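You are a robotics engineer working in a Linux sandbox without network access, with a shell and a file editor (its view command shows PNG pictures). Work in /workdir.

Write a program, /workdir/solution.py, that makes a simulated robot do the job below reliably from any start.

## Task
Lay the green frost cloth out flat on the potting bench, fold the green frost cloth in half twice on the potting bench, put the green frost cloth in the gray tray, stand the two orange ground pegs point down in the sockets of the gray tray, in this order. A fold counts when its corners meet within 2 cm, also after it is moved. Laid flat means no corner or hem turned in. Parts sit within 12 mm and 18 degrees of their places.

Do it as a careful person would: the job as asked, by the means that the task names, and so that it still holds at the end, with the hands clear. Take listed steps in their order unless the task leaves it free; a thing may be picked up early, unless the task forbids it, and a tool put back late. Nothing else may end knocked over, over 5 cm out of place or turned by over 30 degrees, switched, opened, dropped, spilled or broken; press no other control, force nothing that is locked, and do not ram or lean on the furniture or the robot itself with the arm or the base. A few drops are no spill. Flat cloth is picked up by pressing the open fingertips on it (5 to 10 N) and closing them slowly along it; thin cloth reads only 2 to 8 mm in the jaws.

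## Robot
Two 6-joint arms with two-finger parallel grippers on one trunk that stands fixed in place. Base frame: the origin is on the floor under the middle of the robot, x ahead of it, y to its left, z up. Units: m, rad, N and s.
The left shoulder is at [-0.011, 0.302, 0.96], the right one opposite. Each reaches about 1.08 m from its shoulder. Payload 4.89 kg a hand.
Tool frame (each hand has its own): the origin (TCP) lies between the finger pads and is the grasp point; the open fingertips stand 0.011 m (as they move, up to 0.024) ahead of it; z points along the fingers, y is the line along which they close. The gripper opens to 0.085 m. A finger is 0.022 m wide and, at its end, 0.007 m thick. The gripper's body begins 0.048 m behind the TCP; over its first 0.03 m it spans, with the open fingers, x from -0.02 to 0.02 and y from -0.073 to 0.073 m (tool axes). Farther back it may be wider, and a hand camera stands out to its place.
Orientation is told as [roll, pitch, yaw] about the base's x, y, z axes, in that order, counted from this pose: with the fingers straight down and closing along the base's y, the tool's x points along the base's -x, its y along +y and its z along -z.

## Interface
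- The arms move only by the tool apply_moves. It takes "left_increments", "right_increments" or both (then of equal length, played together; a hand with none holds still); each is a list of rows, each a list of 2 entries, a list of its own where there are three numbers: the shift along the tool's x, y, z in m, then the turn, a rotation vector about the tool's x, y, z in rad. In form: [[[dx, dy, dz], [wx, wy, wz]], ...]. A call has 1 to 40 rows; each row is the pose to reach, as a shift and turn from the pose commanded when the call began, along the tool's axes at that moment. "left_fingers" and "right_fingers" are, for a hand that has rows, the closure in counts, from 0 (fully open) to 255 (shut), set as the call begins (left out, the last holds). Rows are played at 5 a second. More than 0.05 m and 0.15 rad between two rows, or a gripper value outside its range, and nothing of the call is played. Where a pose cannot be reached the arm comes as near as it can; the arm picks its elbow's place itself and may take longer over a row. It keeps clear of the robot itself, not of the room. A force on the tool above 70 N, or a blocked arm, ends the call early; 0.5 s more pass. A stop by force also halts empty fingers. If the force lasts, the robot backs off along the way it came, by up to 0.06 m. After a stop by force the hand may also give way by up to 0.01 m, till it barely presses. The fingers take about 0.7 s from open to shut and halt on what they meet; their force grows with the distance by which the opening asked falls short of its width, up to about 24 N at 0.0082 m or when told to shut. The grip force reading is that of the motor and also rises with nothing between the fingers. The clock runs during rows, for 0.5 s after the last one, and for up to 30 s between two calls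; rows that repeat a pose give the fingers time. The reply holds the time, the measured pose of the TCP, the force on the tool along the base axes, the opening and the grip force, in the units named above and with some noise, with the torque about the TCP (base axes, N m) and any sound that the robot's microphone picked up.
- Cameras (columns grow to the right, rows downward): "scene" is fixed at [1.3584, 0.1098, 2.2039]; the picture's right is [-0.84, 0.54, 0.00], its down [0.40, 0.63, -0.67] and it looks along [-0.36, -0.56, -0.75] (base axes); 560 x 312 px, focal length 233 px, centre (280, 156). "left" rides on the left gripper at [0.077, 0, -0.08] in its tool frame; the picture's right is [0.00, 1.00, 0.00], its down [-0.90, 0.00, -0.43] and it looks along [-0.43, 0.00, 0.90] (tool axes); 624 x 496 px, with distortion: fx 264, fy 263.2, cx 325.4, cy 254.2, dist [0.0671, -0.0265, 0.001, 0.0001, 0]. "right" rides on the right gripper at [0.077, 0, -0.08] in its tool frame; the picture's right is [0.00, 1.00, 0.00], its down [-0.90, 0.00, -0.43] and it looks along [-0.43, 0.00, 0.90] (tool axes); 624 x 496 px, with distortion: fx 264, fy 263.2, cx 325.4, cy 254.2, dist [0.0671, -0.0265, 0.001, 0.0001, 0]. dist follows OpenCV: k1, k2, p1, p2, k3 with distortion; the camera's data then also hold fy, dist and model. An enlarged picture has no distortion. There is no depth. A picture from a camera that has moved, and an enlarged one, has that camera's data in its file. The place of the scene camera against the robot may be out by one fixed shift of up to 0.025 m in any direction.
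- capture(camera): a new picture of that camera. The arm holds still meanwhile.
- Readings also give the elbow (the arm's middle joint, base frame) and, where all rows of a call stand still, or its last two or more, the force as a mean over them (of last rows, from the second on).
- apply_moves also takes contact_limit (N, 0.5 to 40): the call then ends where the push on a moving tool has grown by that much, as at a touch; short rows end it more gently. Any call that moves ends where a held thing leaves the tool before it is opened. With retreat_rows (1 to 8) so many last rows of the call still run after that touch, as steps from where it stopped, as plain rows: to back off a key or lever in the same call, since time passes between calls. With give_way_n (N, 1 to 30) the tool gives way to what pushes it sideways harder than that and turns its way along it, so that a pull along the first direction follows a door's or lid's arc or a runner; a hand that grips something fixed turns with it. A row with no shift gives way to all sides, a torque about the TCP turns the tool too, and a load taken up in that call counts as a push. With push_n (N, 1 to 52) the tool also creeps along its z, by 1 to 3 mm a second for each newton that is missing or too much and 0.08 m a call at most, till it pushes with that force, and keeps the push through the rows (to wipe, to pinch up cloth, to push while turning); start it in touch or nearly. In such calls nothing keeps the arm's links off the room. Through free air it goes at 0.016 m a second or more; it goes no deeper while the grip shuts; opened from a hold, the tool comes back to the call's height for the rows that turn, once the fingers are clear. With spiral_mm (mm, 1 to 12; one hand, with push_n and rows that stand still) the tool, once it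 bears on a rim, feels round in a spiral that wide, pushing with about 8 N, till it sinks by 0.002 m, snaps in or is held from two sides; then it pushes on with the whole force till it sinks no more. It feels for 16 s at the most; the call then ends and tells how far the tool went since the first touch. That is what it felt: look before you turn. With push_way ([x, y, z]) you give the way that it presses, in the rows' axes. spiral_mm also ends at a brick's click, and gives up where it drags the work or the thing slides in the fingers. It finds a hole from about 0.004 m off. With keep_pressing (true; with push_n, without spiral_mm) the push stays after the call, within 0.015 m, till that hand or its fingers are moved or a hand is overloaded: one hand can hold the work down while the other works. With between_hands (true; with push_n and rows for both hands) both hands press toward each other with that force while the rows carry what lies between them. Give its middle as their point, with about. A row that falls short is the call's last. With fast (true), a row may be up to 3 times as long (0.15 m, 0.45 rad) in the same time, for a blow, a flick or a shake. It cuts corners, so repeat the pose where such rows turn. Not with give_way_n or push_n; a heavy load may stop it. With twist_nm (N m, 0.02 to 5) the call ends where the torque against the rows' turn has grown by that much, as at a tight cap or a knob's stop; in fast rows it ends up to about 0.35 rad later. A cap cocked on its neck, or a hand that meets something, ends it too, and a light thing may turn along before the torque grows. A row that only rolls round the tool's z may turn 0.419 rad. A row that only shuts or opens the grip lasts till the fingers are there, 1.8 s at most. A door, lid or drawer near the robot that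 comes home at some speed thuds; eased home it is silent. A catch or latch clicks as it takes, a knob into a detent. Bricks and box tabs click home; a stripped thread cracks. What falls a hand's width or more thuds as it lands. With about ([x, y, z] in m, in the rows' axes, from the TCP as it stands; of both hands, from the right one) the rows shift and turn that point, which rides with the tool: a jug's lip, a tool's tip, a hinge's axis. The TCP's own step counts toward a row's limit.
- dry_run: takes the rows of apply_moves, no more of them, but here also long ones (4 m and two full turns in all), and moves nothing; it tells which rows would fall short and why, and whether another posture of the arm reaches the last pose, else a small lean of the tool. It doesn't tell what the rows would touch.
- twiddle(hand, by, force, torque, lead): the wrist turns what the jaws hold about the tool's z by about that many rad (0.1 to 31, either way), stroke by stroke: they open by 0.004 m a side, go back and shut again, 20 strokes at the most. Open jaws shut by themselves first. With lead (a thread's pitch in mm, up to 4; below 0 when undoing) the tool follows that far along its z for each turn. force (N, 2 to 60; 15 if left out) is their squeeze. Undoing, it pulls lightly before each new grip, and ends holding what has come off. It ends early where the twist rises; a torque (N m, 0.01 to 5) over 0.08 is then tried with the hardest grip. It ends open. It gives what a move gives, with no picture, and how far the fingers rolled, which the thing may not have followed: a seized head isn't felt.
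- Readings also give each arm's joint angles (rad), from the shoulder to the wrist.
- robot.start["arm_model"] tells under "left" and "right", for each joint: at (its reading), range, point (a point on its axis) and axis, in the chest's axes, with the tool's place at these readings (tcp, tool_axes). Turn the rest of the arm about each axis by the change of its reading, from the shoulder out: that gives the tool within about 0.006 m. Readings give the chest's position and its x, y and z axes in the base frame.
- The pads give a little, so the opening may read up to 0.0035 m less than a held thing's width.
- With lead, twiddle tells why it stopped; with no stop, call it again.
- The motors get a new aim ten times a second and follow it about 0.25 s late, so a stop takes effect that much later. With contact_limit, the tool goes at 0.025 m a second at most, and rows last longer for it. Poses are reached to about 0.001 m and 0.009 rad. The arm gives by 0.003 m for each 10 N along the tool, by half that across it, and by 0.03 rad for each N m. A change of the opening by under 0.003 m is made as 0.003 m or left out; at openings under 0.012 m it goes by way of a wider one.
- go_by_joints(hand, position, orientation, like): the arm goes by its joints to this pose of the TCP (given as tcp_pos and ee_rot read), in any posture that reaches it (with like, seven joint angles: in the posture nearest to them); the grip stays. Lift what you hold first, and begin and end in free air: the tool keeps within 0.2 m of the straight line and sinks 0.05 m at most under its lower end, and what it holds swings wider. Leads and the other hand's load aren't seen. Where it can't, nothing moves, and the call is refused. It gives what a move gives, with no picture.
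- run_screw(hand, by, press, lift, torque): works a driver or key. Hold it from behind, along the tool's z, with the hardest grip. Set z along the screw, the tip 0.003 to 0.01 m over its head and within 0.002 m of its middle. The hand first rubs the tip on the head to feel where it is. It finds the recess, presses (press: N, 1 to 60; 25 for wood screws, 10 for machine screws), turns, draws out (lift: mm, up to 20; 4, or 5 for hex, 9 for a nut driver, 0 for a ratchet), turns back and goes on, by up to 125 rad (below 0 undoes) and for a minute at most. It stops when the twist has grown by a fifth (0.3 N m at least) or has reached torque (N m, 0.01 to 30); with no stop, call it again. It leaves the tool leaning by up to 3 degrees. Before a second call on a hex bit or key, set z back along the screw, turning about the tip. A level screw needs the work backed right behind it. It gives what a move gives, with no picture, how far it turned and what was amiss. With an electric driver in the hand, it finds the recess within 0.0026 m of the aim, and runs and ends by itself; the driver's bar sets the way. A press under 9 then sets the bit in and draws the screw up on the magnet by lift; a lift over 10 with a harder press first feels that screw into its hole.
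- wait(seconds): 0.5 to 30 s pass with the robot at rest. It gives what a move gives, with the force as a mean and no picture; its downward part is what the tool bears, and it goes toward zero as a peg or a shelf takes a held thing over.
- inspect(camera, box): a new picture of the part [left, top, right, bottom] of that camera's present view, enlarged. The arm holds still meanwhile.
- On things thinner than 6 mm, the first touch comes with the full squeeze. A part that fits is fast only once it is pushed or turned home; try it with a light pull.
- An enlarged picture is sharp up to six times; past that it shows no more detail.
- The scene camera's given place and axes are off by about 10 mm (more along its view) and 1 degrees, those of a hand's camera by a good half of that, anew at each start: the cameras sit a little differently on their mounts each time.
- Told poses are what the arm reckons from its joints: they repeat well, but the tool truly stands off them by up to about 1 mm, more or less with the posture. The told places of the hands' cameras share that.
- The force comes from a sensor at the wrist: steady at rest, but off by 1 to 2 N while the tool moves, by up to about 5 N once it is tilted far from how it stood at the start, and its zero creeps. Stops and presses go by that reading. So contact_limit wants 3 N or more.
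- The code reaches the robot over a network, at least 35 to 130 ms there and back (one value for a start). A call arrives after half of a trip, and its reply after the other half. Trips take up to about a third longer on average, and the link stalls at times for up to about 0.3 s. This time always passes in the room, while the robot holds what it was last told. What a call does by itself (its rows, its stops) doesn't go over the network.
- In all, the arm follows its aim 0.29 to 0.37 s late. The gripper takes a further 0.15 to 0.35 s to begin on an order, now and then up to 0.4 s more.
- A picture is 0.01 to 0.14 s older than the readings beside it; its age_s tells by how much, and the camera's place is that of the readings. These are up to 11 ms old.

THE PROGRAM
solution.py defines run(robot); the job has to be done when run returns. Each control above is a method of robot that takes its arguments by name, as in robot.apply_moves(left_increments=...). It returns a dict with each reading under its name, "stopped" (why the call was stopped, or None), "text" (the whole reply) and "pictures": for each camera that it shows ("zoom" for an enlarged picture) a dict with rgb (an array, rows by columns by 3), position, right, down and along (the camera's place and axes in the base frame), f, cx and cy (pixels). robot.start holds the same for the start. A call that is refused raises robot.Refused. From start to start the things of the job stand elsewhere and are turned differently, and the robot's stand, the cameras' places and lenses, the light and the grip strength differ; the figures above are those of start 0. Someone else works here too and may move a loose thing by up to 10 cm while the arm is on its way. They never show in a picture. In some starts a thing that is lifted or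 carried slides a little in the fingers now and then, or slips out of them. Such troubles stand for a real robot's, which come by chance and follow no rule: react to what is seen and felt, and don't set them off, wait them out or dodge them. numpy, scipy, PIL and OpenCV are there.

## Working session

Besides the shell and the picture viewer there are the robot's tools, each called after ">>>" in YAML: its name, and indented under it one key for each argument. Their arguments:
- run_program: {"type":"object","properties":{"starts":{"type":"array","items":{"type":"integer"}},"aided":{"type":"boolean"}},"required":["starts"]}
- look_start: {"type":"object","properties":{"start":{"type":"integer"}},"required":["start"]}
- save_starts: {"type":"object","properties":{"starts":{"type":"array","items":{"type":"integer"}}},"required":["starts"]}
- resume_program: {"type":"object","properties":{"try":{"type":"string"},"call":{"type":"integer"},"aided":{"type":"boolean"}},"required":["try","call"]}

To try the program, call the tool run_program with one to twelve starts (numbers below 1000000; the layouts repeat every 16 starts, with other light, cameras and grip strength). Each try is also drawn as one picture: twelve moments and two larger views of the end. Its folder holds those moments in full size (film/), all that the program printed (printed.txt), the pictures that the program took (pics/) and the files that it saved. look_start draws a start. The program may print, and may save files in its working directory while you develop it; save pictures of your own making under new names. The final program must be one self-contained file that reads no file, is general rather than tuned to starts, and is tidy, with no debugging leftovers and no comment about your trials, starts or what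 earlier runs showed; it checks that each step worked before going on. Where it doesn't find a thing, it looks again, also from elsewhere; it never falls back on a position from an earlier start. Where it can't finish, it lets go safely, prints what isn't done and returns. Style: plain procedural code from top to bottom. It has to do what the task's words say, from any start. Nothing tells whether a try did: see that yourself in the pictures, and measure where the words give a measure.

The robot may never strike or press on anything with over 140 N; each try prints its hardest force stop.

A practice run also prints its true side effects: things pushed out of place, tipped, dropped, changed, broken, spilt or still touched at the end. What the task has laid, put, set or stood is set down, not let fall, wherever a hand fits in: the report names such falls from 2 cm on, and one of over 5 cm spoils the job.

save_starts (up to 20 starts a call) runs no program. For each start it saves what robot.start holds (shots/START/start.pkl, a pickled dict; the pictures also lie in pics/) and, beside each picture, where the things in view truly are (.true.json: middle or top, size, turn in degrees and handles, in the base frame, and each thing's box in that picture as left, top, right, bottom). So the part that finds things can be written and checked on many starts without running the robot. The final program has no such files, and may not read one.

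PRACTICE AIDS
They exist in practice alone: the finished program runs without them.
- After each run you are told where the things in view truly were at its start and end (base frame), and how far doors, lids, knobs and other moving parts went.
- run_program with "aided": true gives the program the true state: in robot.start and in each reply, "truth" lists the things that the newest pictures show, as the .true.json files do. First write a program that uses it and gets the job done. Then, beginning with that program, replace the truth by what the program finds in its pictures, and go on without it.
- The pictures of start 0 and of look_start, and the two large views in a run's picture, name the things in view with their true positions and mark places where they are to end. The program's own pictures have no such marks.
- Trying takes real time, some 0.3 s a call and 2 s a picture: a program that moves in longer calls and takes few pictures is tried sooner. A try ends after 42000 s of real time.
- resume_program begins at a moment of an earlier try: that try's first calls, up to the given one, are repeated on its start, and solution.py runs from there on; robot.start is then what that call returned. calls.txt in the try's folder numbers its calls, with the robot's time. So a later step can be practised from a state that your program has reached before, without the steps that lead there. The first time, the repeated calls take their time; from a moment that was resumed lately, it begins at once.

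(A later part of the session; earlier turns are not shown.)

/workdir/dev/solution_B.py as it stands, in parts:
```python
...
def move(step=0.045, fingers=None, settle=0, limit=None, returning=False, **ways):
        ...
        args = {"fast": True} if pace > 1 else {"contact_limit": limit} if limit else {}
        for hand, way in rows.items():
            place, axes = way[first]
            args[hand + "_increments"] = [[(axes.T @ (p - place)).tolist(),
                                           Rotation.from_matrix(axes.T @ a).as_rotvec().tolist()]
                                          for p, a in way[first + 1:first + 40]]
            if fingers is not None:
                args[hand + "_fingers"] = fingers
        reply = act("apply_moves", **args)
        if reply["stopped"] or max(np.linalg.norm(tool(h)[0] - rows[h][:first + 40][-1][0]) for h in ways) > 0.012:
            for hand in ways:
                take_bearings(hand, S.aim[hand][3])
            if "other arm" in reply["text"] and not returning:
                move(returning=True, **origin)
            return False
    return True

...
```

>>> run_program:
  starts: [140,141,142,143,144,145,146,147,148,149,150,151]

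```text
start 140: the program ran to its end; ended at 1025 s after 502 calls; force stops 0; side effects: none; picture: runs/112_start140/film.png
truly, at the start (base frame, m): green frost cloth middle [0.622, -0.069, 0.825], its own corners [[0.585, 0.034, 0.801], [0.511, -0.072, 0.818], [0.69, -0.206, 0.803], [0.616, -0.005, 0.852]], 19% lying open; potting bench top [0.96, 0.46, 0.8], turned -90.0 degrees; gray tray top [0.714, 0.3, 0.817], turned -90.0 degrees; orange ground peg middle [0.487, 0.368, 0.82], turned 180.0 degrees; orange ground peg middle [0.487, 0.232, 0.82], turned 0.0 degrees; gray tray middle [0.701, 0.3, 0.838], turned -90.0 degrees; frost kit board middle [0.662, 0.3, 0.806], turned -90.0 degrees; small spray bottle trigger middle [0.78, -0.514, 0.98], turned to -0.0 degrees (shut 0.0, open 20.0); small spray bottle middle [0.77, -0.485, 0.912], turned 110.0 degrees; ball of twine middle [0.835, 0.53, 0.835], turned -90.0 degrees; mycorrhizae pouch middle [0.959, 0.378, 0.854], turned -121.0 degrees; potting scoop middle [0.727, 0.588, 0.821], turned -92.0 degrees; pouch top middle [1.019, 0.342, 0.927]
truly, at the end (base frame, m): green frost cloth middle [0.712, 0.31, 0.82], its own corners [[0.598, 0.383, 0.827], [0.597, 0.384, 0.822], [0.593, 0.385, 0.821], [0.594, 0.387, 0.818]], 26% lying open; potting bench top [0.96, 0.46, 0.8], turned -90.0 degrees; gray tray top [0.713, 0.301, 0.817], turned -90.0 degrees; orange ground peg middle [0.555, 0.362, 0.865], turned 136.0 degrees; orange ground peg middle [0.555, 0.242, 0.865], turned 113.0 degrees; frost kit board middle [0.662, 0.3, 0.806], turned -90.0 degrees; gray tray middle [0.7, 0.301, 0.838], turned -90.0 degrees; small spray bottle trigger middle [0.78, -0.514, 0.98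], turned to -0.0 degrees (shut 0.0, open 20.0); small spray bottle middle [0.77, -0.485, 0.912], turned 110.0 degrees; potting scoop middle [0.727, 0.588, 0.821], turned -92.0 degrees
truly, parts that move: small spray bottle trigger turns from 0 (shut) to 20 (open) degrees: -0 at the start, -0 to -0 on the way, -0 at the end

start 141: the program ran to its end; ended at 583 s after 300 calls; force stops 0; side effects: none; picture: runs/112_start141/film.png
truly, at the start (base frame, m): green frost cloth middle [0.647, -0.227, 0.827], its own corners [[0.635, -0.117, 0.801], [0.545, -0.22, 0.812], [0.717, -0.352, 0.801], [0.654, -0.163, 0.879]], 17% lying open; potting bench top [1.06, 0.31, 0.8], turned -90.0 degrees; gray tray top [0.814, 0.15, 0.817], turned -90.0 degrees; orange ground peg middle [0.587, 0.218, 0.82], turned 180.0 degrees; orange ground peg middle [0.587, 0.082, 0.82], turned 0.0 degrees; frost kit board middle [0.762, 0.15, 0.806], turned -90.0 degrees; gray tray middle [0.801, 0.15, 0.838], turned -90.0 degrees
truly, at the end (base frame, m): green frost cloth middle [0.811, 0.158, 0.823], its own corners [[0.698, 0.241, 0.827], [0.705, 0.235, 0.827], [0.703, 0.24, 0.818], [0.705, 0.236, 0.823]], 25% lying open; gray tray top [0.815, 0.15, 0.817], turned -90.0 degrees; orange ground peg middle [0.657, 0.211, 0.865], turned 90.0 degrees; orange ground peg middle [0.656, 0.091, 0.865], turned 90.0 degrees; frost kit board middle [0.762, 0.15, 0.806], turned -90.0 degrees; gray tray middle [0.801, 0.15, 0.838], turned -90.0 degrees; small spray bottle trigger middle [0.88, -0.664, 0.98], turned to -0.0 degrees (shut 0.0, open 20.0); small spray bottle middle [0.87, -0.635, 0.912], turned 110.0 degrees
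truly, parts that move: small spray bottle trigger turns from 0 (shut) to 20 (open) degrees: -0 at the start, -0 to -0 on the way, -0 at the end

start 142: the program ran to its end; ended at 503 s after 254 calls; force stops 0; side effects: none; picture: runs/112_start142/film.png
truly, at the start (base frame, m): green frost cloth middle [0.789, -0.185, 0.828], its own corners [[0.78, -0.066, 0.801], [0.687, -0.142, 0.816], [0.849, -0.288, 0.807], [0.803, -0.12, 0.839]], 16% lying open; potting bench top [1.11, 0.41, 0.8], turned -90.0 degrees; gray tray top [0.864, 0.25, 0.817], turned -90.0 degrees; orange ground peg middle [0.637, 0.318, 0.82], turned 180.0 degrees; orange ground peg middle [0.637, 0.182, 0.82], turned 0.0 degrees; small spray bottle middle [0.92, -0.535, 0.912], turned 110.0 degrees; frost kit board middle [0.812, 0.25, 0.806], turned -90.0 degrees; gray tray middle [0.851, 0.25, 0.838], turned -90.0 degrees
truly, at the end (base frame, m): green frost cloth middle [0.864, 0.257, 0.82], its own corners [[0.751, 0.333, 0.825], [0.747, 0.336, 0.821], [0.748, 0.332, 0.82], [0.748, 0.334, 0.818]], 26% lying open; gray tray top [0.865, 0.251, 0.817], turned -90.0 degrees; orange ground peg middle [0.708, 0.311, 0.865], turned 90.0 degrees; orange ground peg middle [0.707, 0.192, 0.865], turned 90.0 degrees; frost kit board middle [0.812, 0.25, 0.806], turned -90.0 degrees; gray tray middle [0.852, 0.251, 0.838], turned -90.0 degrees; small spray bottle trigger middle [0.93, -0.564, 0.98], turned to -0.0 degrees (shut 0.0, open 20.0); small spray bottle middle [0.92, -0.535, 0.912], turned 110.0 degrees; potting scoop middle [0.847, 0.549, 0.821], turned -94.0 degrees
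truly, parts that move: small spray bottle trigger turns from 0 (shut) to 20 (open) degrees: -0 at the start, -0 to -0 on the way, -0 at the end

start 143: the program ran to its end; ended at 608 s after 301 calls; force stops 0; side effects: none; picture: runs/112_start143/film.png
truly, at the start (base frame, m): green frost cloth middle [0.499, -0.212, 0.826], its own corners [[0.478, -0.095, 0.801], [0.395, -0.194, 0.815], [0.569, -0.316, 0.801], [0.605, -0.175, 0.801]], 21% lying open; gray tray top [0.664, 0.25, 0.817], turned -90.0 degrees; orange ground peg middle [0.437, 0.318, 0.82], turned 180.0 degrees; orange ground peg middle [0.437, 0.182, 0.82], turned 0.0 degrees; gray tray middle [0.651, 0.25, 0.838], turned -90.0 degrees; frost kit board middle [0.612, 0.25, 0.806], turned -90.0 degrees; small spray bottle trigger middle [0.73, -0.564, 0.98], turned to -0.0 degrees (shut 0.0, open 20.0); small spray bottle middle [0.72, -0.535, 0.912], turned 110.0 degrees; pouch top middle [0.969, 0.292, 0.927]; mycorrhizae pouch middle [0.909, 0.328, 0.854], turned -121.0 degrees
truly, at the end (base frame, m): green frost cloth middle [0.661, 0.254, 0.82], its own corners [[0.553, 0.329, 0.824], [0.547, 0.337, 0.823], [0.55, 0.339, 0.822], [0.549, 0.34, 0.82]], 26% lying open; gray tray top [0.664, 0.252, 0.817], turned -91.0 degrees; orange ground peg middle [0.507, 0.314, 0.865], turned 142.0 degrees; orange ground peg middle [0.506, 0.194, 0.865], turned 113.0 degrees; frost kit board middle [0.612, 0.25, 0.806], turned -90.0 degrees; gray tray middle [0.651, 0.252, 0.838], turned -91.0 degrees; small spray bottle trigger middle [0.73, -0.564, 0.98], turned to -0.0 degrees (shut 0.0, open 20.0); small spray bottle middle [0.72, -0.535, 0.912], turned 110.0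 degrees; potting scoop middle [0.652, 0.538, 0.821], turned -105.0 degrees
truly, parts that move: small spray bottle trigger turns from 0 (shut) to 20 (open) degrees: -0 at the start, -0 to -0 on the way, -0 at the end

start 144: the program ran to its end; ended at 696 s after 348 calls; force stops 0; side effects: none; picture: runs/112_start144/film.png
truly, at the start (base frame, m): green frost cloth middle [0.709, -0.462, 0.825], its own corners [[0.666, -0.348, 0.801], [0.604, -0.456, 0.816], [0.807, -0.57, 0.801], [0.782, -0.418, 0.804]], 20% lying open; potting bench top [1.11, 0.11, 0.8], turned -90.0 degrees; gray tray top [0.864, -0.05, 0.817], turned -90.0 degrees; orange ground peg middle [0.637, 0.018, 0.82], turned 180.0 degrees; orange ground peg middle [0.637, -0.118, 0.82], turned 0.0 degrees; frost kit board middle [0.812, -0.05, 0.806], turned -90.0 degrees; gray tray middle [0.851, -0.05, 0.838], turned -90.0 degrees
truly, at the end (base frame, m): green frost cloth middle [0.865, -0.046, 0.823], its own corners [[0.746, 0.036, 0.818], [0.755, 0.031, 0.827], [0.749, 0.029, 0.818], [0.754, 0.022, 0.82]], 25% lying open; gray tray top [0.866, -0.05, 0.817], turned -90.0 degrees; orange ground peg middle [0.708, 0.01, 0.865], turned 90.0 degrees; orange ground peg middle [0.707, -0.109, 0.865], turned 90.0 degrees; frost kit board middle [0.812, -0.05, 0.806], turned -90.0 degrees; gray tray middle [0.852, -0.05, 0.838], turned -90.0 degrees; small spray bottle trigger middle [0.93, -0.864, 0.98], turned to -0.0 degrees (shut 0.0, open 20.0); small spray bottle middle [0.92, -0.835, 0.912], turned 110.0 degrees; ball of twine middle [0.971, 0.19, 0.835], turned -89.0 degrees
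truly, parts that move: small spray bottle trigger turns from 0 (shut) to 20 (open) degrees: -0 at the start, -0 to -0 on the way, -0 at the end

start 145: the program ran to its end; ended at 3354 s after 1743 calls; force stops 0; side effects: none; picture: runs/112_start145/film.png
truly, at the start (base frame, m): green frost cloth middle [0.34, -0.665, 0.82], its own corners [[0.395, -0.575, 0.801], [0.279, -0.554, 0.814], [0.28, -0.793, 0.806], [0.451, -0.769, 0.801]], 28% lying open; potting bench top [1.04, -0.459, 0.8], turned -135.0 degrees; gray tray top [0.752, -0.399, 0.817], turned -135.0 degrees; orange ground peg middle [0.64, -0.19, 0.82], turned 135.0 degrees; orange ground peg middle [0.544, -0.286, 0.82], turned -45.0 degrees; frost kit board middle [0.716, -0.362, 0.806], turned -135.0 degrees; gray tray middle [0.743, -0.389, 0.838], turned -135.0 degrees
truly, at the end (base frame, m): green frost cloth middle [0.741, -0.388, 0.82], its own corners [[0.728, -0.25, 0.824], [0.728, -0.249, 0.818], [0.729, -0.256, 0.83], [0.73, -0.253, 0.83]], 26% lying open; potting bench top [1.04, -0.459, 0.8], turned -135.0 degrees; gray tray top [0.752, -0.398, 0.817], turned -135.0 degrees; orange ground peg middle [0.683, -0.244, 0.865], turned 46.0 degrees; orange ground peg middle [0.597, -0.328, 0.865], turned 45.0 degrees; small spray bottle trigger middle [0.224, -1.021, 0.98], turned to -0.0 degrees (shut 0.0, open 20.0); frost kit board middle [0.716, -0.362, 0.806], turned -135.0 degrees; gray tray middle [0.743, -0.389, 0.838], turned -135.0 degrees; small spray bottle middle [0.237, -0.993, 0.912], turned 65.0 degrees; potting scoop middle [0.938, -0.187, 0.821], turned -143.0 degrees; ball of twine middle [0.981, -0.308, 0.835], turned -136.0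 degrees
truly, parts that move: small spray bottle trigger turns from 0 (shut) to 20 (open) degrees: -0 at the start, -0 to -0 on the way, -0 at the end

start 146: the program ran to its end; ended at 833 s after 405 calls; force stops 0; side effects: none; picture: runs/112_start146/film.png
truly, at the start (base frame, m): green frost cloth middle [0.59, -0.19, 0.827], its own corners [[0.567, -0.079, 0.801], [0.491, -0.189, 0.806], [0.673, -0.289, 0.801], [0.718, -0.173, 0.801]], 21% lying open; potting bench top [1.01, 0.41, 0.8], turned -90.0 degrees; gray tray top [0.764, 0.25, 0.817], turned -90.0 degrees; orange ground peg middle [0.537, 0.318, 0.82], turned 180.0 degrees; orange ground peg middle [0.537, 0.182, 0.82], turned 0.0 degrees; frost kit board middle [0.712, 0.25, 0.806], turned -90.0 degrees; gray tray middle [0.751, 0.25, 0.838], turned -90.0 degrees
truly, at the end (base frame, m): green frost cloth middle [0.754, 0.252, 0.821], its own corners [[0.643, 0.336, 0.82], [0.643, 0.344, 0.818], [0.647, 0.327, 0.823], [0.643, 0.332, 0.821]], 26% lying open; gray tray top [0.764, 0.25, 0.817], turned -90.0 degrees; orange ground peg middle [0.606, 0.31, 0.865], turned 107.0 degrees; orange ground peg middle [0.606, 0.19, 0.865], turned 91.0 degrees; frost kit board middle [0.712, 0.25, 0.806], turned -90.0 degrees; gray tray middle [0.751, 0.25, 0.838], turned -90.0 degrees; small spray bottle trigger middle [0.83, -0.564, 0.98], turned to -0.0 degrees (shut 0.0, open 20.0); small spray bottle middle [0.82, -0.535, 0.912], turned 110.0 degrees
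truly, parts that move: small spray bottle trigger turns from 0 (shut) to 20 (open) degrees: -0 at the start, -0 to -0 on the way, -0 at the end

start 147: the program ran to its end; ended at 560 s after 277 calls; force stops 0; side effects: none; picture: runs/112_start147/film.png
truly, at the start (base frame, m): green frost cloth middle [0.739, -0.207, 0.825], its own corners [[0.725, -0.098, 0.801], [0.624, -0.178, 0.813], [0.799, -0.301, 0.801], [0.792, -0.153, 0.851]], 21% lying open; potting bench top [1.06, 0.36, 0.8], turned -90.0 degrees; gray tray top [0.814, 0.2, 0.817], turned -90.0 degrees; orange ground peg middle [0.587, 0.268, 0.82], turned 180.0 degrees; orange ground peg middle [0.587, 0.132, 0.82], turned 0.0 degrees; frost kit board middle [0.762, 0.2, 0.806], turned -90.0 degrees; gray tray middle [0.801, 0.2, 0.838], turned -90.0 degrees
truly, at the end (base frame, m): green frost cloth middle [0.809, 0.206, 0.82], its own corners [[0.691, 0.287, 0.821], [0.701, 0.283, 0.823], [0.695, 0.286, 0.818], [0.695, 0.286, 0.82]], 26% lying open; gray tray top [0.813, 0.2, 0.817], turned -90.0 degrees; orange ground peg middle [0.654, 0.26, 0.865], turned 90.0 degrees; orange ground peg middle [0.654, 0.14, 0.865], turned 90.0 degrees; frost kit board middle [0.762, 0.2, 0.806], turned -90.0 degrees; gray tray middle [0.8, 0.2, 0.838], turned -90.0 degrees; small spray bottle trigger middle [0.88, -0.614, 0.98], turned to -0.0 degrees (shut 0.0, open 20.0); small spray bottle middle [0.87, -0.585, 0.912], turned 110.0 degrees; ball of twine middle [0.922, 0.435, 0.835], turned -99.0 degrees
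truly, parts that move: small spray bottle trigger turns from 0 (shut) to 20 (open) degrees: -0 at the start, -0 to -0 on the way, -0 at the end

start 148: the program ran to its end; ended at 559 s after 281 calls; force stops 0; side effects: none; picture: runs/112_start148/film.png
truly, at the start (base frame, m): green frost cloth middle [0.629, -0.268, 0.825], its own corners [[0.604, -0.145, 0.801], [0.53, -0.251, 0.806], [0.702, -0.376, 0.801], [0.691, -0.293, 0.84]], 23% lying open; potting bench top [0.96, 0.36, 0.8], turned -90.0 degrees; gray tray top [0.714, 0.2, 0.817], turned -90.0 degrees; orange ground peg middle [0.487, 0.268, 0.82], turned 180.0 degrees; orange ground peg middle [0.487, 0.132, 0.82], turned 0.0 degrees; frost kit board middle [0.662, 0.2, 0.806], turned -90.0 degrees; gray tray middle [0.701, 0.2, 0.838], turned -90.0 degrees
truly, at the end (base frame, m): green frost cloth middle [0.717, 0.204, 0.82], its own corners [[0.601, 0.282, 0.823], [0.606, 0.276, 0.829], [0.603, 0.28, 0.818], [0.602, 0.279, 0.821]], 26% lying open; gray tray top [0.72, 0.202, 0.817], turned -90.0 degrees; orange ground peg middle [0.563, 0.261, 0.865], turned 122.0 degrees; orange ground peg middle [0.561, 0.142, 0.865], turned 90.0 degrees; frost kit board middle [0.662, 0.2, 0.806], turned -90.0 degrees; gray tray middle [0.707, 0.202, 0.838], turned -90.0 degrees; small spray bottle trigger middle [0.78, -0.614, 0.98], turned to -0.0 degrees (shut 0.0, open 20.0); small spray bottle middle [0.77, -0.585, 0.912], turned 110.0 degrees
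truly, parts that move: small spray bottle trigger turns from 0 (shut) to 20 (open) degrees: -0 at the start, -0 to -0 on the way, -0 at the end

start 149: the program ran to its end; ended at 2113 s after 1030 calls; force stops 0; side effects: none; picture: runs/112_start149/film.png
truly, at the start (base frame, m): green frost cloth middle [0.781, -0.205, 0.826], its own corners [[0.776, -0.092, 0.801], [0.669, -0.17, 0.813], [0.824, -0.338, 0.801], [0.79, -0.154, 0.869]], 18% lying open; potting bench top [1.16, 0.36, 0.8], turned -90.0 degrees; gray tray top [0.914, 0.2, 0.817], turned -90.0 degrees; orange ground peg middle [0.687, 0.268, 0.82], turned 180.0 degrees; orange ground peg middle [0.687, 0.132, 0.82], turned 0.0 degrees; frost kit board middle [0.862, 0.2, 0.806], turned -90.0 degrees; gray tray middle [0.901, 0.2, 0.838], turned -90.0 degrees
truly, at the end (base frame, m): green frost cloth middle [0.918, 0.205, 0.823], its own corners [[0.802, 0.27, 0.82], [0.801, 0.285, 0.822], [0.801, 0.277, 0.824], [0.801, 0.281, 0.823]], 25% lying open; gray tray top [0.916, 0.201, 0.817], turned -90.0 degrees; orange ground peg middle [0.758, 0.263, 0.865], turned 90.0 degrees; orange ground peg middle [0.758, 0.142, 0.865], turned 90.0 degrees; frost kit board middle [0.862, 0.2, 0.806], turned -90.0 degrees; gray tray middle [0.902, 0.201, 0.838], turned -90.0 degrees; small spray bottle trigger middle [0.98, -0.614, 0.98], turned to -0.0 degrees (shut 0.0, open 20.0); small spray bottle middle [0.97, -0.585, 0.912], turned 110.0 degrees
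truly, parts that move: small spray bottle trigger turns from 0 (shut) to 20 (open) degrees: -0 at the start, -0 to -0 on the way, -0 at the end

start 150: the program ran to its end; ended at 1079 s after 539 calls; force stops 0; side effects: none; picture: runs/112_start150/film.png
truly, at the start (base frame, m): green frost cloth middle [0.686, -0.13, 0.829], its own corners [[0.658, -0.032, 0.801], [0.579, -0.116, 0.82], [0.772, -0.239, 0.808], [0.672, -0.075, 0.857]], 18% lying open; potting bench top [1.01, 0.41, 0.8], turned -90.0 degrees; gray tray top [0.764, 0.25, 0.817], turned -90.0 degrees; orange ground peg middle [0.537, 0.318, 0.82], turned 180.0 degrees; orange ground peg middle [0.537, 0.182, 0.82], turned 0.0 degrees; frost kit board middle [0.712, 0.25, 0.806], turned -90.0 degrees; gray tray middle [0.751, 0.25, 0.838], turned -90.0 degrees; potting scoop middle [0.764, 0.534, 0.821], turned -99.0 degrees; ball of twine middle [0.885, 0.48, 0.835], turned -90.0 degrees
truly, at the end (base frame, m): green frost cloth middle [0.763, 0.251, 0.824], its own corners [[0.648, 0.333, 0.818], [0.655, 0.325, 0.82], [0.645, 0.335, 0.821], [0.656, 0.334, 0.823]], 25% lying open; gray tray top [0.764, 0.251, 0.817], turned -90.0 degrees; orange ground peg middle [0.606, 0.312, 0.865], turned 107.0 degrees; orange ground peg middle [0.606, 0.191, 0.865], turned 91.0 degrees; frost kit board middle [0.712, 0.25, 0.806], turned -90.0 degrees; gray tray middle [0.751, 0.251, 0.838], turned -90.0 degrees; small spray bottle trigger middle [0.83, -0.564, 0.98], turned to -0.0 degrees (shut 0.0, open 20.0); small spray bottle middle [0.82, -0.535, 0.912], turned 110.0 degrees; potting scoop middle [0.764, 0.534, 0.821], turned -99.0 degrees
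truly, parts that move: small spray bottle trigger turns from 0 (shut) to 20 (open) degrees: -0 at the start, -0 to -0 on the way, -0 at the end

start 151: the program ran to its end; ended at 588 s after 295 calls; force stops 0; side effects: none; picture: runs/112_start151/film.png
truly, at the start (base frame, m): green frost cloth middle [0.577, -0.203, 0.823], its own corners [[0.554, -0.091, 0.801], [0.471, -0.19, 0.806], [0.66, -0.313, 0.801], [0.695, -0.164, 0.801]], 23% lying open; potting bench top [0.96, 0.36, 0.8], turned -90.0 degrees; gray tray top [0.714, 0.2, 0.817], turned -90.0 degrees; orange ground peg middle [0.487, 0.268, 0.82], turned 180.0 degrees; orange ground peg middle [0.487, 0.132, 0.82], turned 0.0 degrees; frost kit board middle [0.662, 0.2, 0.806], turned -90.0 degrees; gray tray middle [0.701, 0.2, 0.838], turned -90.0 degrees; small spray bottle trigger middle [0.78, -0.614, 0.98], turned to -0.0 degrees (shut 0.0, open 20.0); small spray bottle middle [0.77, -0.585, 0.912], turned 110.0 degrees
truly, at the end (base frame, m): green frost cloth middle [0.713, 0.205, 0.82], its own corners [[0.602, 0.284, 0.824], [0.599, 0.286, 0.821], [0.598, 0.285, 0.82], [0.598, 0.285, 0.818]], 26% lying open; potting bench top [0.96, 0.36, 0.8], turned -90.0 degrees; gray tray top [0.714, 0.201, 0.817], turned -90.0 degrees; orange ground peg middle [0.556, 0.261, 0.865], turned 113.0 degrees; orange ground peg middle [0.556, 0.142, 0.865], turned 90.0 degrees; frost kit board middle [0.662, 0.2, 0.806], turned -90.0 degrees; gray tray middle [0.701, 0.201, 0.838], turned -90.0 degrees; small spray bottle trigger middle [0.78, -0.614, 0.98], turned to -0.0 degrees (shut 0.0, open 20.0); small spray bottle middle [0.77, -0.585, 0.912], turned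 110.0 degrees; potting scoop middle [0.705, 0.498, 0.821], turned -79.0 degrees
truly, parts that move: small spray bottle trigger turns from 0 (shut) to 20 (open) degrees: -0 at the start, -0 to -0 on the way, -0 at the end
```

```bash
cd /workdir; python3 - <<'E'
import numpy as np
from scipy.spatial.distance import pdist
K={140:[[0.598,0.383,0.827],[0.597,0.384,0.822],[0.593,0.385,0.821],[0.594,0.387,0.818]],
141:[[0.698,0.241,0.827],[0.705,0.235,0.827],[0.703,0.24,0.818],[0.705,0.236,0.823]],
142:[[0.751,0.333,0.825],[0.747,0.336,0.821],[0.748,0.332,0.82],[0.748,0.334,0.818]],
143:[[0.553,0.329,0.824],[0.547,0.337,0.823],[0.55,0.339,0.822],[0.549,0.34,0.82]],
144:[[0.746,0.036,0.818],[0.755,0.031,0.827],[0.749,0.029,0.818],[0.754,0.022,0.82]],
145:[[0.728,-0.25,0.824],[0.728,-0.249,0.818],[0.729,-0.256,0.83],[0.73,-0.253,0.83]],
146:[[0.643,0.336,0.82],[0.643,0.344,0.818],[0.647,0.327,0.823],[0.643,0.332,0.821]],
147:[[0.691,0.287,0.821],[0.701,0.283,0.823],[0.695,0.286,0.818],[0.695,0.286,0.82]],
148:[[0.601,0.282,0.823],[0.606,0.276,0.829],[0.603,0.28,0.818],[0.602,0.279,0.821]],
149:[[0.802,0.27,0.82],[0.801,0.285,0.822],[0.801,0.277,0.824],[0.801,0.281,0.823]],
150:[[0.648,0.333,0.818],[0.655,0.325,0.82],[0.645,0.335,0.821],[0.656,0.334,0.823]],
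151:[[0.602,0.284,0.824],[0.599,0.286,0.821],[0.598,0.285,0.82],[0.598,0.285,0.818]]}
print({n:round(pdist(k).max()*1000) for n,k in K.items()})
E
cat runs/112_start*/printed.txt; ls runs/112_start145/film; cmp solution.py runs/112_start145/solution.py && echo same
```

```text
{140: 11, 141: 10, 142: 8, 143: 12, 144: 16, 145: 14, 146: 18, 147: 11, 148: 12, 149: 15, 150: 14, 151: 7}
00_0s.png
01_93s.png
02_150s.png
03_295s.png
04_575s.png
05_884s.png
06_1091s.png
07_1491s.png
08_2037s.png
09_2643s.png
10_2932s.png
11_3354s.png
same
```

View /workdir/runs/112_start144/film.png

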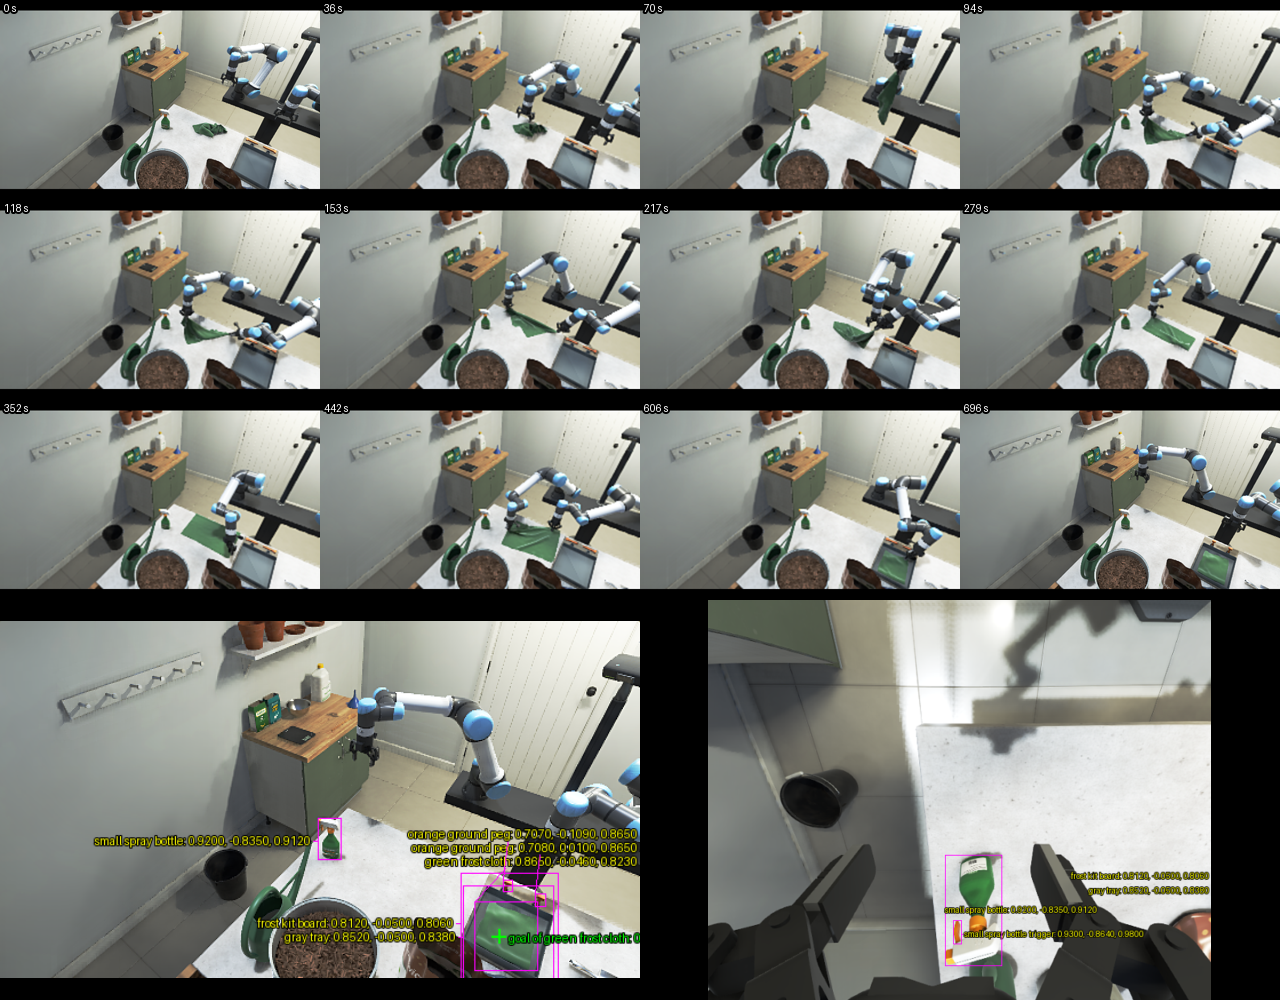

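```bash
cd /workdir; for n in 142 141 140 149 145; do stat -c '%y %n' runs/112_start$n/solution.py runs/112_start$n/calls.txt runs/112_start$n/film.png | cut -c12-19,36-; done; ls -l --time-style=full-iso runs/112_start145/pics | sort -k6,7 | sed -n '2p;$p' | cut -c25-
```

```text
20:28:21 runs/112_start142/solution.py
00:00:00 runs/112_start142/calls.txt
00:00:00 runs/112_start142/film.png
20:27:58 runs/112_start141/solution.py
00:00:00 runs/112_start141/calls.txt
00:00:00 runs/112_start141/film.png
20:28:25 runs/112_start140/solution.py
00:00:00 runs/112_start140/calls.txt
00:00:00 runs/112_start140/film.png
20:27:58 runs/112_start149/solution.py
00:00:00 runs/112_start149/calls.txt
00:00:00 runs/112_start149/film.png
20:27:59 runs/112_start145/solution.py
00:00:00 runs/112_start145/calls.txt
00:00:00 runs/112_start145/film.png
    194 1970-01-01 00:00:00.000000000 +0000 1508_zoom.json
 444892 1970-01-01 00:00:00.000000000 +0000 1750_zoom.png
```

>>> run_program:
  starts: [152,153,154,155]

```text
start 152: the program ran to its end; ended at 760 s after 385 calls; force stops 0; side effects: none; picture: runs/113_start152/film.png
truly, at the start (base frame, m): green frost cloth middle [0.63, -0.073, 0.824], its own corners [[0.604, 0.037, 0.801], [0.529, -0.065, 0.811], [0.716, -0.177, 0.801], [0.753, -0.036, 0.801]], 22% lying open; potting bench top [0.96, 0.46, 0.8], turned -90.0 degrees; gray tray top [0.714, 0.3, 0.817], turned -90.0 degrees; orange ground peg middle [0.487, 0.368, 0.82], turned 180.0 degrees; orange ground peg middle [0.487, 0.232, 0.82], turned 0.0 degrees; gray tray middle [0.701, 0.3, 0.838], turned -90.0 degrees; frost kit board middle [0.662, 0.3, 0.806], turned -90.0 degrees; small spray bottle trigger middle [0.78, -0.514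, 0.98], turned to -0.0 degrees (shut 0.0, open 20.0); small spray bottle middle [0.77, -0.485, 0.912], turned 110.0 degrees; ball of twine middle [0.821, 0.528, 0.835], turned -81.0 degrees; potting scoop middle [0.702, 0.635, 0.821], turned -89.0 degrees; mycorrhizae pouch middle [0.959, 0.378, 0.854], turned -121.0 degrees; pouch top middle [1.019, 0.342, 0.927]
truly, at the end (base frame, m): green frost cloth middle [0.71, 0.306, 0.82], its own corners [[0.599, 0.386, 0.82], [0.598, 0.389, 0.818], [0.598, 0.381, 0.827], [0.597, 0.386, 0.828]], 26% lying open; gray tray top [0.714, 0.3, 0.817], turned -90.0 degrees; orange ground peg middle [0.556, 0.359, 0.865], turned 136.0 degrees; orange ground peg middle [0.556, 0.239, 0.865], turned 113.0 degrees; frost kit board middle [0.662, 0.3, 0.806], turned -90.0 degrees; gray tray middle [0.701, 0.3, 0.838], turned -90.0 degrees; small spray bottle trigger middle [0.78, -0.514, 0.98], turned to -0.0 degrees (shut 0.0, open 20.0); small spray bottle middle [0.77, -0.485, 0.912], turned 110.0 degrees; ball of twine middle [0.821, 0.528, 0.835], turned -81.0 degrees
truly, parts that move: small spray bottle trigger turns from 0 (shut) to 20 (open) degrees: -0 at the start, -0 to -0 on the way, -0 at the end

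start 153: the program ran to its end; ended at 985 s after 493 calls; force stops 0; side effects: none; picture: runs/113_start153/film.png
truly, at the start (base frame, m): green frost cloth middle [0.403, -0.529, 0.823], its own corners [[0.45, -0.435, 0.801], [0.331, -0.432, 0.813], [0.396, -0.646, 0.805], [0.426, -0.566, 0.842]], 21% lying open; potting bench top [1.11, -0.389, 0.8], turned -135.0 degrees; gray tray top [0.823, -0.328, 0.817], turned -135.0 degrees; orange ground peg middle [0.711, -0.119, 0.82], turned 135.0 degrees; orange ground peg middle [0.615, -0.216, 0.82], turned -45.0 degrees; frost kit board middle [0.786, -0.291, 0.806], turned -135.0 degrees
truly, at the end (base frame, m): green frost cloth middle [0.827, -0.317, 0.823], its own corners [[0.796, -0.189, 0.826], [0.795, -0.182, 0.828], [0.791, -0.188, 0.82], [0.8, -0.181, 0.822]], 26% lying open; potting bench top [1.11, -0.389, 0.8], turned -135.0 degrees; gray tray top [0.824, -0.329, 0.817], turned -135.0 degrees; orange ground peg middle [0.757, -0.175, 0.865], turned 45.0 degrees; orange ground peg middle [0.671, -0.258, 0.865], turned 45.0 degrees; small spray bottle trigger middle [0.295, -0.95, 0.98], turned to -0.0 degrees (shut 0.0, open 20.0); frost kit board middle [0.786, -0.291, 0.806], turned -135.0 degrees; gray tray middle [0.815, -0.319, 0.838], turned -135.0 degrees; small spray bottle middle [0.308, -0.923, 0.912], turned 65.0 degrees; potting scoop middle [1.019, -0.108, 0.821], turned -138.0 degrees; ball of twine middle [1.058, -0.23, 0.835], turned -112.0 degrees
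truly, parts that move: small spray bottle trigger turns from 0 (shut) to 20 (open) degrees: -0 at the start, -0 to -0 on the way, -0 at the end

start 154: the program ran to its end; ended at 726 s after 368 calls; force stops 0; side effects: frost peg on the floor; picture: runs/113_start154/film.png
truly, at the start (base frame, m): green frost cloth middle [0.573, -0.053, 0.821], its own corners [[0.549, 0.065, 0.801], [0.452, -0.025, 0.818], [0.618, -0.193, 0.809], [0.622, -0.045, 0.819]], 26% lying open; gray tray top [0.714, 0.35, 0.817], turned -90.0 degrees; orange ground peg middle [0.487, 0.418, 0.82], turned 180.0 degrees; orange ground peg middle [0.487, 0.282, 0.82], turned 0.0 degrees; frost kit board middle [0.662, 0.35, 0.806], turned -90.0 degrees; gray tray middle [0.701, 0.35, 0.838], turned -90.0 degrees; small spray bottle middle [0.77, -0.435, 0.912], turned 110.0 degrees
truly, at the end (base frame, m): green frost cloth middle [0.711, 0.357, 0.82], its own corners [[0.592, 0.436, 0.82], [0.601, 0.43, 0.822], [0.596, 0.433, 0.818], [0.597, 0.435, 0.819]], 26% lying open; gray tray top [0.713, 0.35, 0.817], turned -90.0 degrees; orange ground peg middle [0.555, 0.411, 0.865], turned 142.0 degrees; small spray bottle trigger middle [0.78, -0.464, 0.98], turned to -0.0 degrees (shut 0.0, open 20.0); small spray bottle middle [0.77, -0.435, 0.912], turned 110.0 degrees
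truly, parts that move: small spray bottle trigger turns from 0 (shut) to 20 (open) degrees: -0 at the start, -0 to -0 on the way, -0 at the end
Stopped, as the pegs do not both stand in the sockets. Not done: standing the pegs.

start 155: the program ran to its end; ended at 1749 s after 877 calls; force stops 1, the hardest at 94 N; side effects: none; picture: runs/113_start155/film.png
truly, at the start (base frame, m): green frost cloth middle [0.374, -0.087, 0.828], its own corners [[0.309, 0.017, 0.801], [0.263, -0.108, 0.814], [0.476, -0.192, 0.801], [0.367, -0.023, 0.859]], 17% lying open; potting bench top [0.76, 0.46, 0.8], turned -90.0 degrees; gray tray top [0.514, 0.3, 0.817], turned -90.0 degrees; orange ground peg middle [0.287, 0.368, 0.82], turned 180.0 degrees; orange ground peg middle [0.287, 0.232, 0.82], turned 0.0 degrees; pouch top middle [0.819, 0.343, 0.927]; mycorrhizae pouch middle [0.759, 0.378, 0.854], turned -121.0 degrees; ball of twine middle [0.612, 0.514, 0.835], turned -90.0 degrees; measuring spoon middle [0.81, 0.506, 0.804], turned -25.0 degrees; measuring jug middle [0.775, 0.64, 0.872], turned 0.0 degrees; gray tray middle [0.501, 0.3, 0.838], turned -90.0 degrees; plant label middle [0.628, 0.635, 0.801], turned -90.0 degrees; potting scoop middle [0.5, 0.57, 0.821], turned -80.0 degrees; frost kit board middle [0.462, 0.3, 0.806], turned -90.0 degrees; worm castings sack middle [0.943, 0.229, 0.905], turned -125.0 degrees; sack top middle [1.004, 0.205, 1.132]
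truly, at the end (base frame, m): green frost cloth middle [0.514, 0.318, 0.82], its own corners [[0.398, 0.392, 0.818], [0.399, 0.395, 0.828], [0.391, 0.385, 0.824], [0.406, 0.382, 0.835]], 27% lying open; gray tray top [0.514, 0.3, 0.817], turned -90.0 degrees; orange ground peg middle [0.357, 0.241, 0.865], turned 147.0 degrees; orange ground peg middle [0.357, 0.36, 0.865], turned 176.0 degrees; small spray bottle trigger middle [0.58, -0.514, 0.98], turned to -0.0 degrees (shut 0.0, open 20.0); frost kit board middle [0.462, 0.3, 0.806], turned -90.0 degrees; gray tray middle [0.501, 0.301, 0.838], turned -90.0 degrees; small spray bottle middle [0.57, -0.485, 0.912], turned 110.0 degrees; potting scoop middle [0.5, 0.57, 0.821], turned -80.0 degrees; ball of twine middle [0.612, 0.514, 0.835], turned -90.0 degrees
truly, parts that move: small spray bottle trigger turns from 0 (shut) to 20 (open) degrees: -0 at the start, -0 to -0 on the way, -0 at the end
```

```bash
cd /workdir; cat dev/pegs.py; awk '$2>590' runs/113_start154/calls.txt | cut -c1-70 | tr '\n' ';' | sed 's/apply_moves/m/g; s/ s / /g'; ls runs/113_start154/pics | grep png | sort -n | tail -22 | tr '\n' ' '
```

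```text
# -------------------------------------------------------------------- pegs

PEG = 0.096                             # a peg's length


def neck_of(peg):
    return peg.place - (PEG / 2 - 0.037) * peg.way


def peg_grip(hand, peg, height, slant=0.6, skew=0.0):
    """The pose that takes a lying peg just under its head, the fingers slanting toward its point."""
    bearing = bearing_to(hand, peg.place)
    yaw = bearing + np.clip(wrap(heading(-peg.way) + skew - bearing), -2.7, 2.7)
    return standing(neck_of(peg), height, 0.014, yaw, -slant, 0.0)


def draw_clear(hand, peg, tray):
    """If a peg lies too near the tray for the fingers, draw it away; True if so."""
    turn = np.array([along(tray.yaw), along(tray.yaw + np.pi / 2)])
    neck = turn @ (neck_of(peg) - tray.middle)
    away = neck - np.clip(neck, (-0.143, -0.122), (0.143, 0.122))
    lack = (0.07 if away[0] < 0 else 0.045) - np.linalg.norm(away)
    if lack < 0 or not away.any():
        return False
    way = unit(away) @ turn
    slide(hand, neck_of(peg), (lack + 0.014) * way, along(heading(way) + np.pi / 2), 0.035)
    return True


def misses_pegs(pose, filled):
    """Whether a hand and its camera can come down to a pose without meeting the pegs that stand in these sockets."""
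    body = [(x, y, z) for x in (-0.025, 0.025) for y in np.linspace(-0.055, 0.055, 5) for z in (-0.048, -0.08, -0.11)]
    points = pose[:3] + np.array(body + [(x, y, -0.08) for x in (0.06, 0.1) for y in (-0.025, 0.025)]) @ attitude(*pose[3:]).T
    return all(np.linalg.norm(points[points[:, 2] < 0.125, :2] - socket, axis=1).min(initial=1) > 0.028 for socket in filled)


def peg_stance(hand, peg, filled):
    """The slant and skew at which a hand can take a peg to stand it; None if there are none."""
    for skew in (0.0, 0.2, -0.2):
        for slant in (0.6, 0.5, 0.75):
            low = peg_grip(hand, peg, 0.01, slant, skew)
            if within_reach(hand, low) and misses_pegs(low, filled) and abs(wrap(low[3] - heading(-peg.way))) < 0.25:
                return slant, skew
    return None


def clasp(hand, pose_at):
    """Come down astride a lying peg, grip it and lift it; True if it is held."""
    move(**{hand: [lift(hand, 0.15), pose_at(0.11)]}, fingers=counts(0.036))
    touch(hand, pose_at(-0.01))
    level = tool(hand)[0][2] - pose_at(0.0)[2]
    rise(hand, [0.0025, 0.0025])
    if level < 0.021:
        grip([hand], 255)
    note('peg grip', hand, np.round(pose_at(0.0), 3), 'level %.4f' % level, S.now[hand + "_opening"])
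    held = 0.008 < S.now[hand + "_opening"] < 0.018
    rise(hand, [0.0] * 3 * (not held) + [0.01, 0.04, 0.08], **{hand + "_fingers": 255 if held else counts(0.036)})
    return holds(hand)


def lay_peg(hand, pose_at):
    """Set the held peg down on its side."""
    move(**{hand: [lift(hand, 0.18), pose_at(0.15), pose_at(0.08)]})
    touch(hand, pose_at(-0.005))
    let_go(hand, opening=0.04)


def shift_peg(hand, peg):
    """Lay a peg that cannot be taken at a slant on the free part of the bench, turned so that it can."""
    stance = pinch_attitude(hand, [peg.place], along(heading(peg.way) + np.pi / 2), level=0.01)
    if not stance:
        return
    yaw, tilt = stance
    point = np.pi * (along(yaw) @ peg.way < 0)
    for place in np.array([(-0.19, -0.23), (-0.12, -0.3)]):
        for turned in sorted(bearing_to(hand, place) + np.arange(-6, 7) * 0.4, key=lambda angle: abs(angle - yaw)):
            moved = SimpleNamespace(place=place, way=along(turned + point))
            if within_reach(hand, standing(place, 0.0, 0.014, turned, tilt, 0.0)) and peg_stance(hand, moved, []) == (0.6, 0.0):
                if clasp(hand, lambda height: standing(peg.place - 0.005 * peg.way, height, 0.014, yaw, tilt, 0.0)):
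                    lay_peg(hand, lambda height: standing(place, height, 0.014, turned, tilt, 0.0))
                return


def stand_peg(hand, peg, tray, empty):
    """Look at a peg from close by and stand it in the first empty socket, or else bring it within better reach."""
    poses = [eye_pose(hand, (*peg.place, 0.24), yaw, -0.25)
             for yaw in (peg_grip(hand, peg, 0.0)[3], bearing_to(hand, peg.place))]
    move(**{hand: [lift(hand, 0.15), max(poses, key=lambda pose: within_reach(hand, pose))]}, fingers=counts(0.036), settle=1)
    view = zoom(hand, peg.place, 0.08, 0.025, 0.0006)
    shown('peg', view)
    peg = min(pegs_in(view), key=lambda p: np.linalg.norm(p.place - peg.place), default=peg)
    if draw_clear(hand, peg, tray):
        return
    stance = peg_stance(hand, peg, [socket for socket in tray.sockets if cdist([socket], empty).min() > 0.01])
    note('peg', hand, peg.place.round(3), peg.way.round(2), stance)

    def pose_at(height):
        return peg_grip(hand, peg, height, *stance)

    if not stance or not can_go(hand, pose_at(0.09), pose_at(0.01)):
        shift_peg(hand, peg)
    elif clasp(hand, pose_at) and not seat_peg(hand, stance[0], empty[0]) and holds(hand):
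        peg.place[0] = max(peg.place[0], EDGE + 0.03)
        lay_peg(hand, pose_at)


def peg_point(slant):
    """Where the point of a peg that is held at a slant is, in the tool's axes."""
    return np.array([-0.007, 0, 0.021]) + 0.068 * np.array([np.cos(slant), 0, np.sin(slant)])


def peg_upright(socket, height, yaw, slant):
    """The pose that has the held peg upright, its point at a height over a socket."""
    return (*(np.array([*socket, height]) - attitude(yaw, np.pi / 2 - slant) @ peg_point(slant)), yaw, np.pi / 2 - slant, 0.0)


def slant_seen(hand, slant):
    """The held peg's slant: the one it was taken at, unless the hand's camera shows that it has slid round."""
    place, axes = tool(hand)
    slants = np.arange(slant - 0.4, 1.7, 0.01)
    points = place + np.array([[peg_point(s) + [0, y, 0] for y in np.linspace(-0.003, 0.003, 7)] for s in slants]) @ axes.T
    picture = snap(hand); keep('hand', picture['rgb'])
    pixels = project(picture, S.fix[hand], points).astype(np.float32)
    rgb = cv2.remap(np.ascontiguousarray(picture["rgb"]), pixels, None, cv2.INTER_LINEAR)
    orange = orange_of(SimpleNamespace(rgb=rgb, shown=1)).max(1)
    seen = slants[np.argmax(orange > max(0.45, (orange[:5].mean() + orange.max()) / 2))]
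    note('slant', slant, seen)
    return seen if seen > slant + 0.1 else slant


def seat_peg(hand, taken_at, socket):
    """Bring the held peg upright over a socket, lower it till it rests there and let it go; True if it went in."""
    yaws = np.arange(-3, 17) / 10
    poses = np.array([peg_upright(socket, 0.0, yaw, taken_at) for yaw in yaws])
    spans = np.array([arm_span(hand, pose[:3], attitude(*pose[3:]))[0] for pose in poses])
    yaw = yaws[np.argmin(np.abs(yaws) + 100 * np.maximum(0, np.abs(spans - 0.53) - 0.24))]
    move(**{hand: [lift(hand, 0.2), peg_upright(socket, RIM + 0.08, yaw, taken_at)]})
    for more in (0.0, 0.12, -0.12):
        move(**{hand: [peg_upright(socket, RIM + 0.03, yaw, taken_at)]}, settle=1)
        if not holds(hand):
            break
        slant = slant_seen(hand, taken_at) + more
        rings = [(merit - 3 * np.linalg.norm(place - socket), *place)
                 for place, merit in rings_in(zoom(hand, socket, 0.06, RIM, 0.0006)) if merit > 0.75]
        note('ring', yaw, rings and (np.array(max(rings)[1:]) - socket).round(4))
        socket = np.array(max(rings)[1:]) if rings else socket
        move(**{hand: [peg_upright(socket, RIM + 0.02, yaw, slant)]})
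        touch(hand, peg_upright(socket, 0.0, yaw, slant))
        place, axes = tool(hand)
        note('seated', (place + axes @ peg_point(slant)).round(4), S.now[hand + "_opening"])
        if (place + axes @ peg_point(slant))[2] < RIM - 0.025:
            grip([hand], counts(0.045))
            move(**{hand: [(*(place - 0.05 * axes[:, 2]),), (None, None, 0.22, None, 0.3)]})
            return True
        rise(hand, [0.015, 0.03])
    return False


def look_at_kit(sockets, wide):
    """The sockets that are still empty, and the pegs that lie about."""
    park("right")
    middle = np.mean(sockets, axis=0)
    eye, half = ((middle[0] - 0.07, middle[1] - 0.1, 0.55), 0.45) if wide else ((middle[0] - 0.1, middle[1], 0.36), 0.24)
    move(left=[lift("left", 0.2), eye_pose("left", eye, 0.0, -0.1)], fingers=0, settle=1)
    picture = enlarged("left", middle, half, 0.025)
    heads = [orange_of(top_view(picture, S.fix["left"], socket, 0.016, 0.1, 0.001)) for socket in sockets]
    view = top_view(picture, S.fix["left"], middle, half, 0.025, 0.001); shown('kit', view)
    note('heads', [(head > 0.5).mean().round(2) for head in heads])
    return [socket for socket, head in zip(sockets, heads) if (head > 0.5).mean() < 0.12], pegs_in(view)


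def hands_for(peg):
    """The hands that may take a peg, the one that does so with more ease first."""
    def hardship(hand):
        poses = [peg_grip(hand, peg, height) for height in (0.0, 0.15)]
        return (max(arm_span(hand, np.array(pose[:3]), attitude(*pose[3:]))[0] for pose in poses) - 0.77
                + any(clearance({hand: pose, other(hand): parked(other(hand))}) < 0.2 for pose in poses))

    hands = sorted(HANDS, key=lambda hand: max(hardship(hand), 0))
    return hands[:1 + (hardship(hands[1]) < 0.06)]


def stand_pegs():
    """Stand the pegs, the left one first; after tries that fail, change the hand and then the peg."""
    park("right")
    tray, pegs, tries = find_tray(), True, defaultdict(int)
    for _ in range(16):
        empty, pegs = look_at_kit(tray.sockets, wide=not pegs)
        if not empty:
            return
        if pegs:
            count = tries[len(empty)]
            tries[len(empty)] += 1
            peg = sorted(pegs, key=lambda p: -p.place[1])[count // 4 % len(pegs)]
            hand = (hands_for(peg) * 2)[count // 2 % 2]
            park(other(hand))
            stand_peg(hand, peg, tray, empty)
    raise Unfinished("the pegs do not both stand in the sockets")
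295 593.7 m;296 600.0 m;297 601.5 m;298 603.2 m;299 605.6 m;300 605.7 inspect;301 607.4 m;302 607.5 inspect;303 609.2 m;304 609.4 inspect;305 613.8 m;306 613.9 inspect;307 614.1 dry_run;308 615.7 m;309 621.6 m;310 622.7 m;311 624.2 m;312 626.7 m;313 630.7 m;314 630.8 inspect;315 635.2 m;316 635.4 inspect;317 639.6 m;318 641.7 m;319 642.6 m;320 643.5 m;321 644.9 m;322 646.2 m;323 647.3 m;324 649.0 m;325 649.1 inspect;326 653.4 m;327 653.5 inspect;328 653.7 dry_run;329 655.2 m;330 661.1 m;331 662.2 m;332 663.9 m;333 665.3 m;334 669.0 m;335 670.3 m;336 670.4 capture;337 670.5 inspect;338 671.5 m;339 675.2 m;340 676.9 m;341 679.3 m;342 682.0 m;343 682.1 inspect;344 684.9 m;345 685.0 inspect;346 688.1 m;347 688.2 inspect;348 691.4 m;349 691.5 inspect;350 694.7 m;351 694.8 inspect;352 698.0 m;353 698.1 inspect;354 701.2 m;355 701.4 inspect;356 704.5 m;357 704.6 inspect;358 707.8 m;359 707.9 inspect;360 711.1 m;361 711.2 inspect;362 714.3 m;363 714.4 inspect;364 717.5 m;365 717.6 inspect;366 720.8 m;367 720.9 inspect;368 725.5 m;347_zoom.png 349_zoom.png 351_zoom.png 360_zoom.png 362_zoom.png 371_zoom.png 373_zoom.png 383_left.png 384_zoom.png 390_zoom.png 392_zoom.png 394_zoom.png 396_zoom.png 398_zoom.png 401_zoom.png 403_zoom.png 405_zoom.png 407_zoom.png 409_zoom.png 411_zoom.png 413_zoom.png 415_zoom.png 
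```

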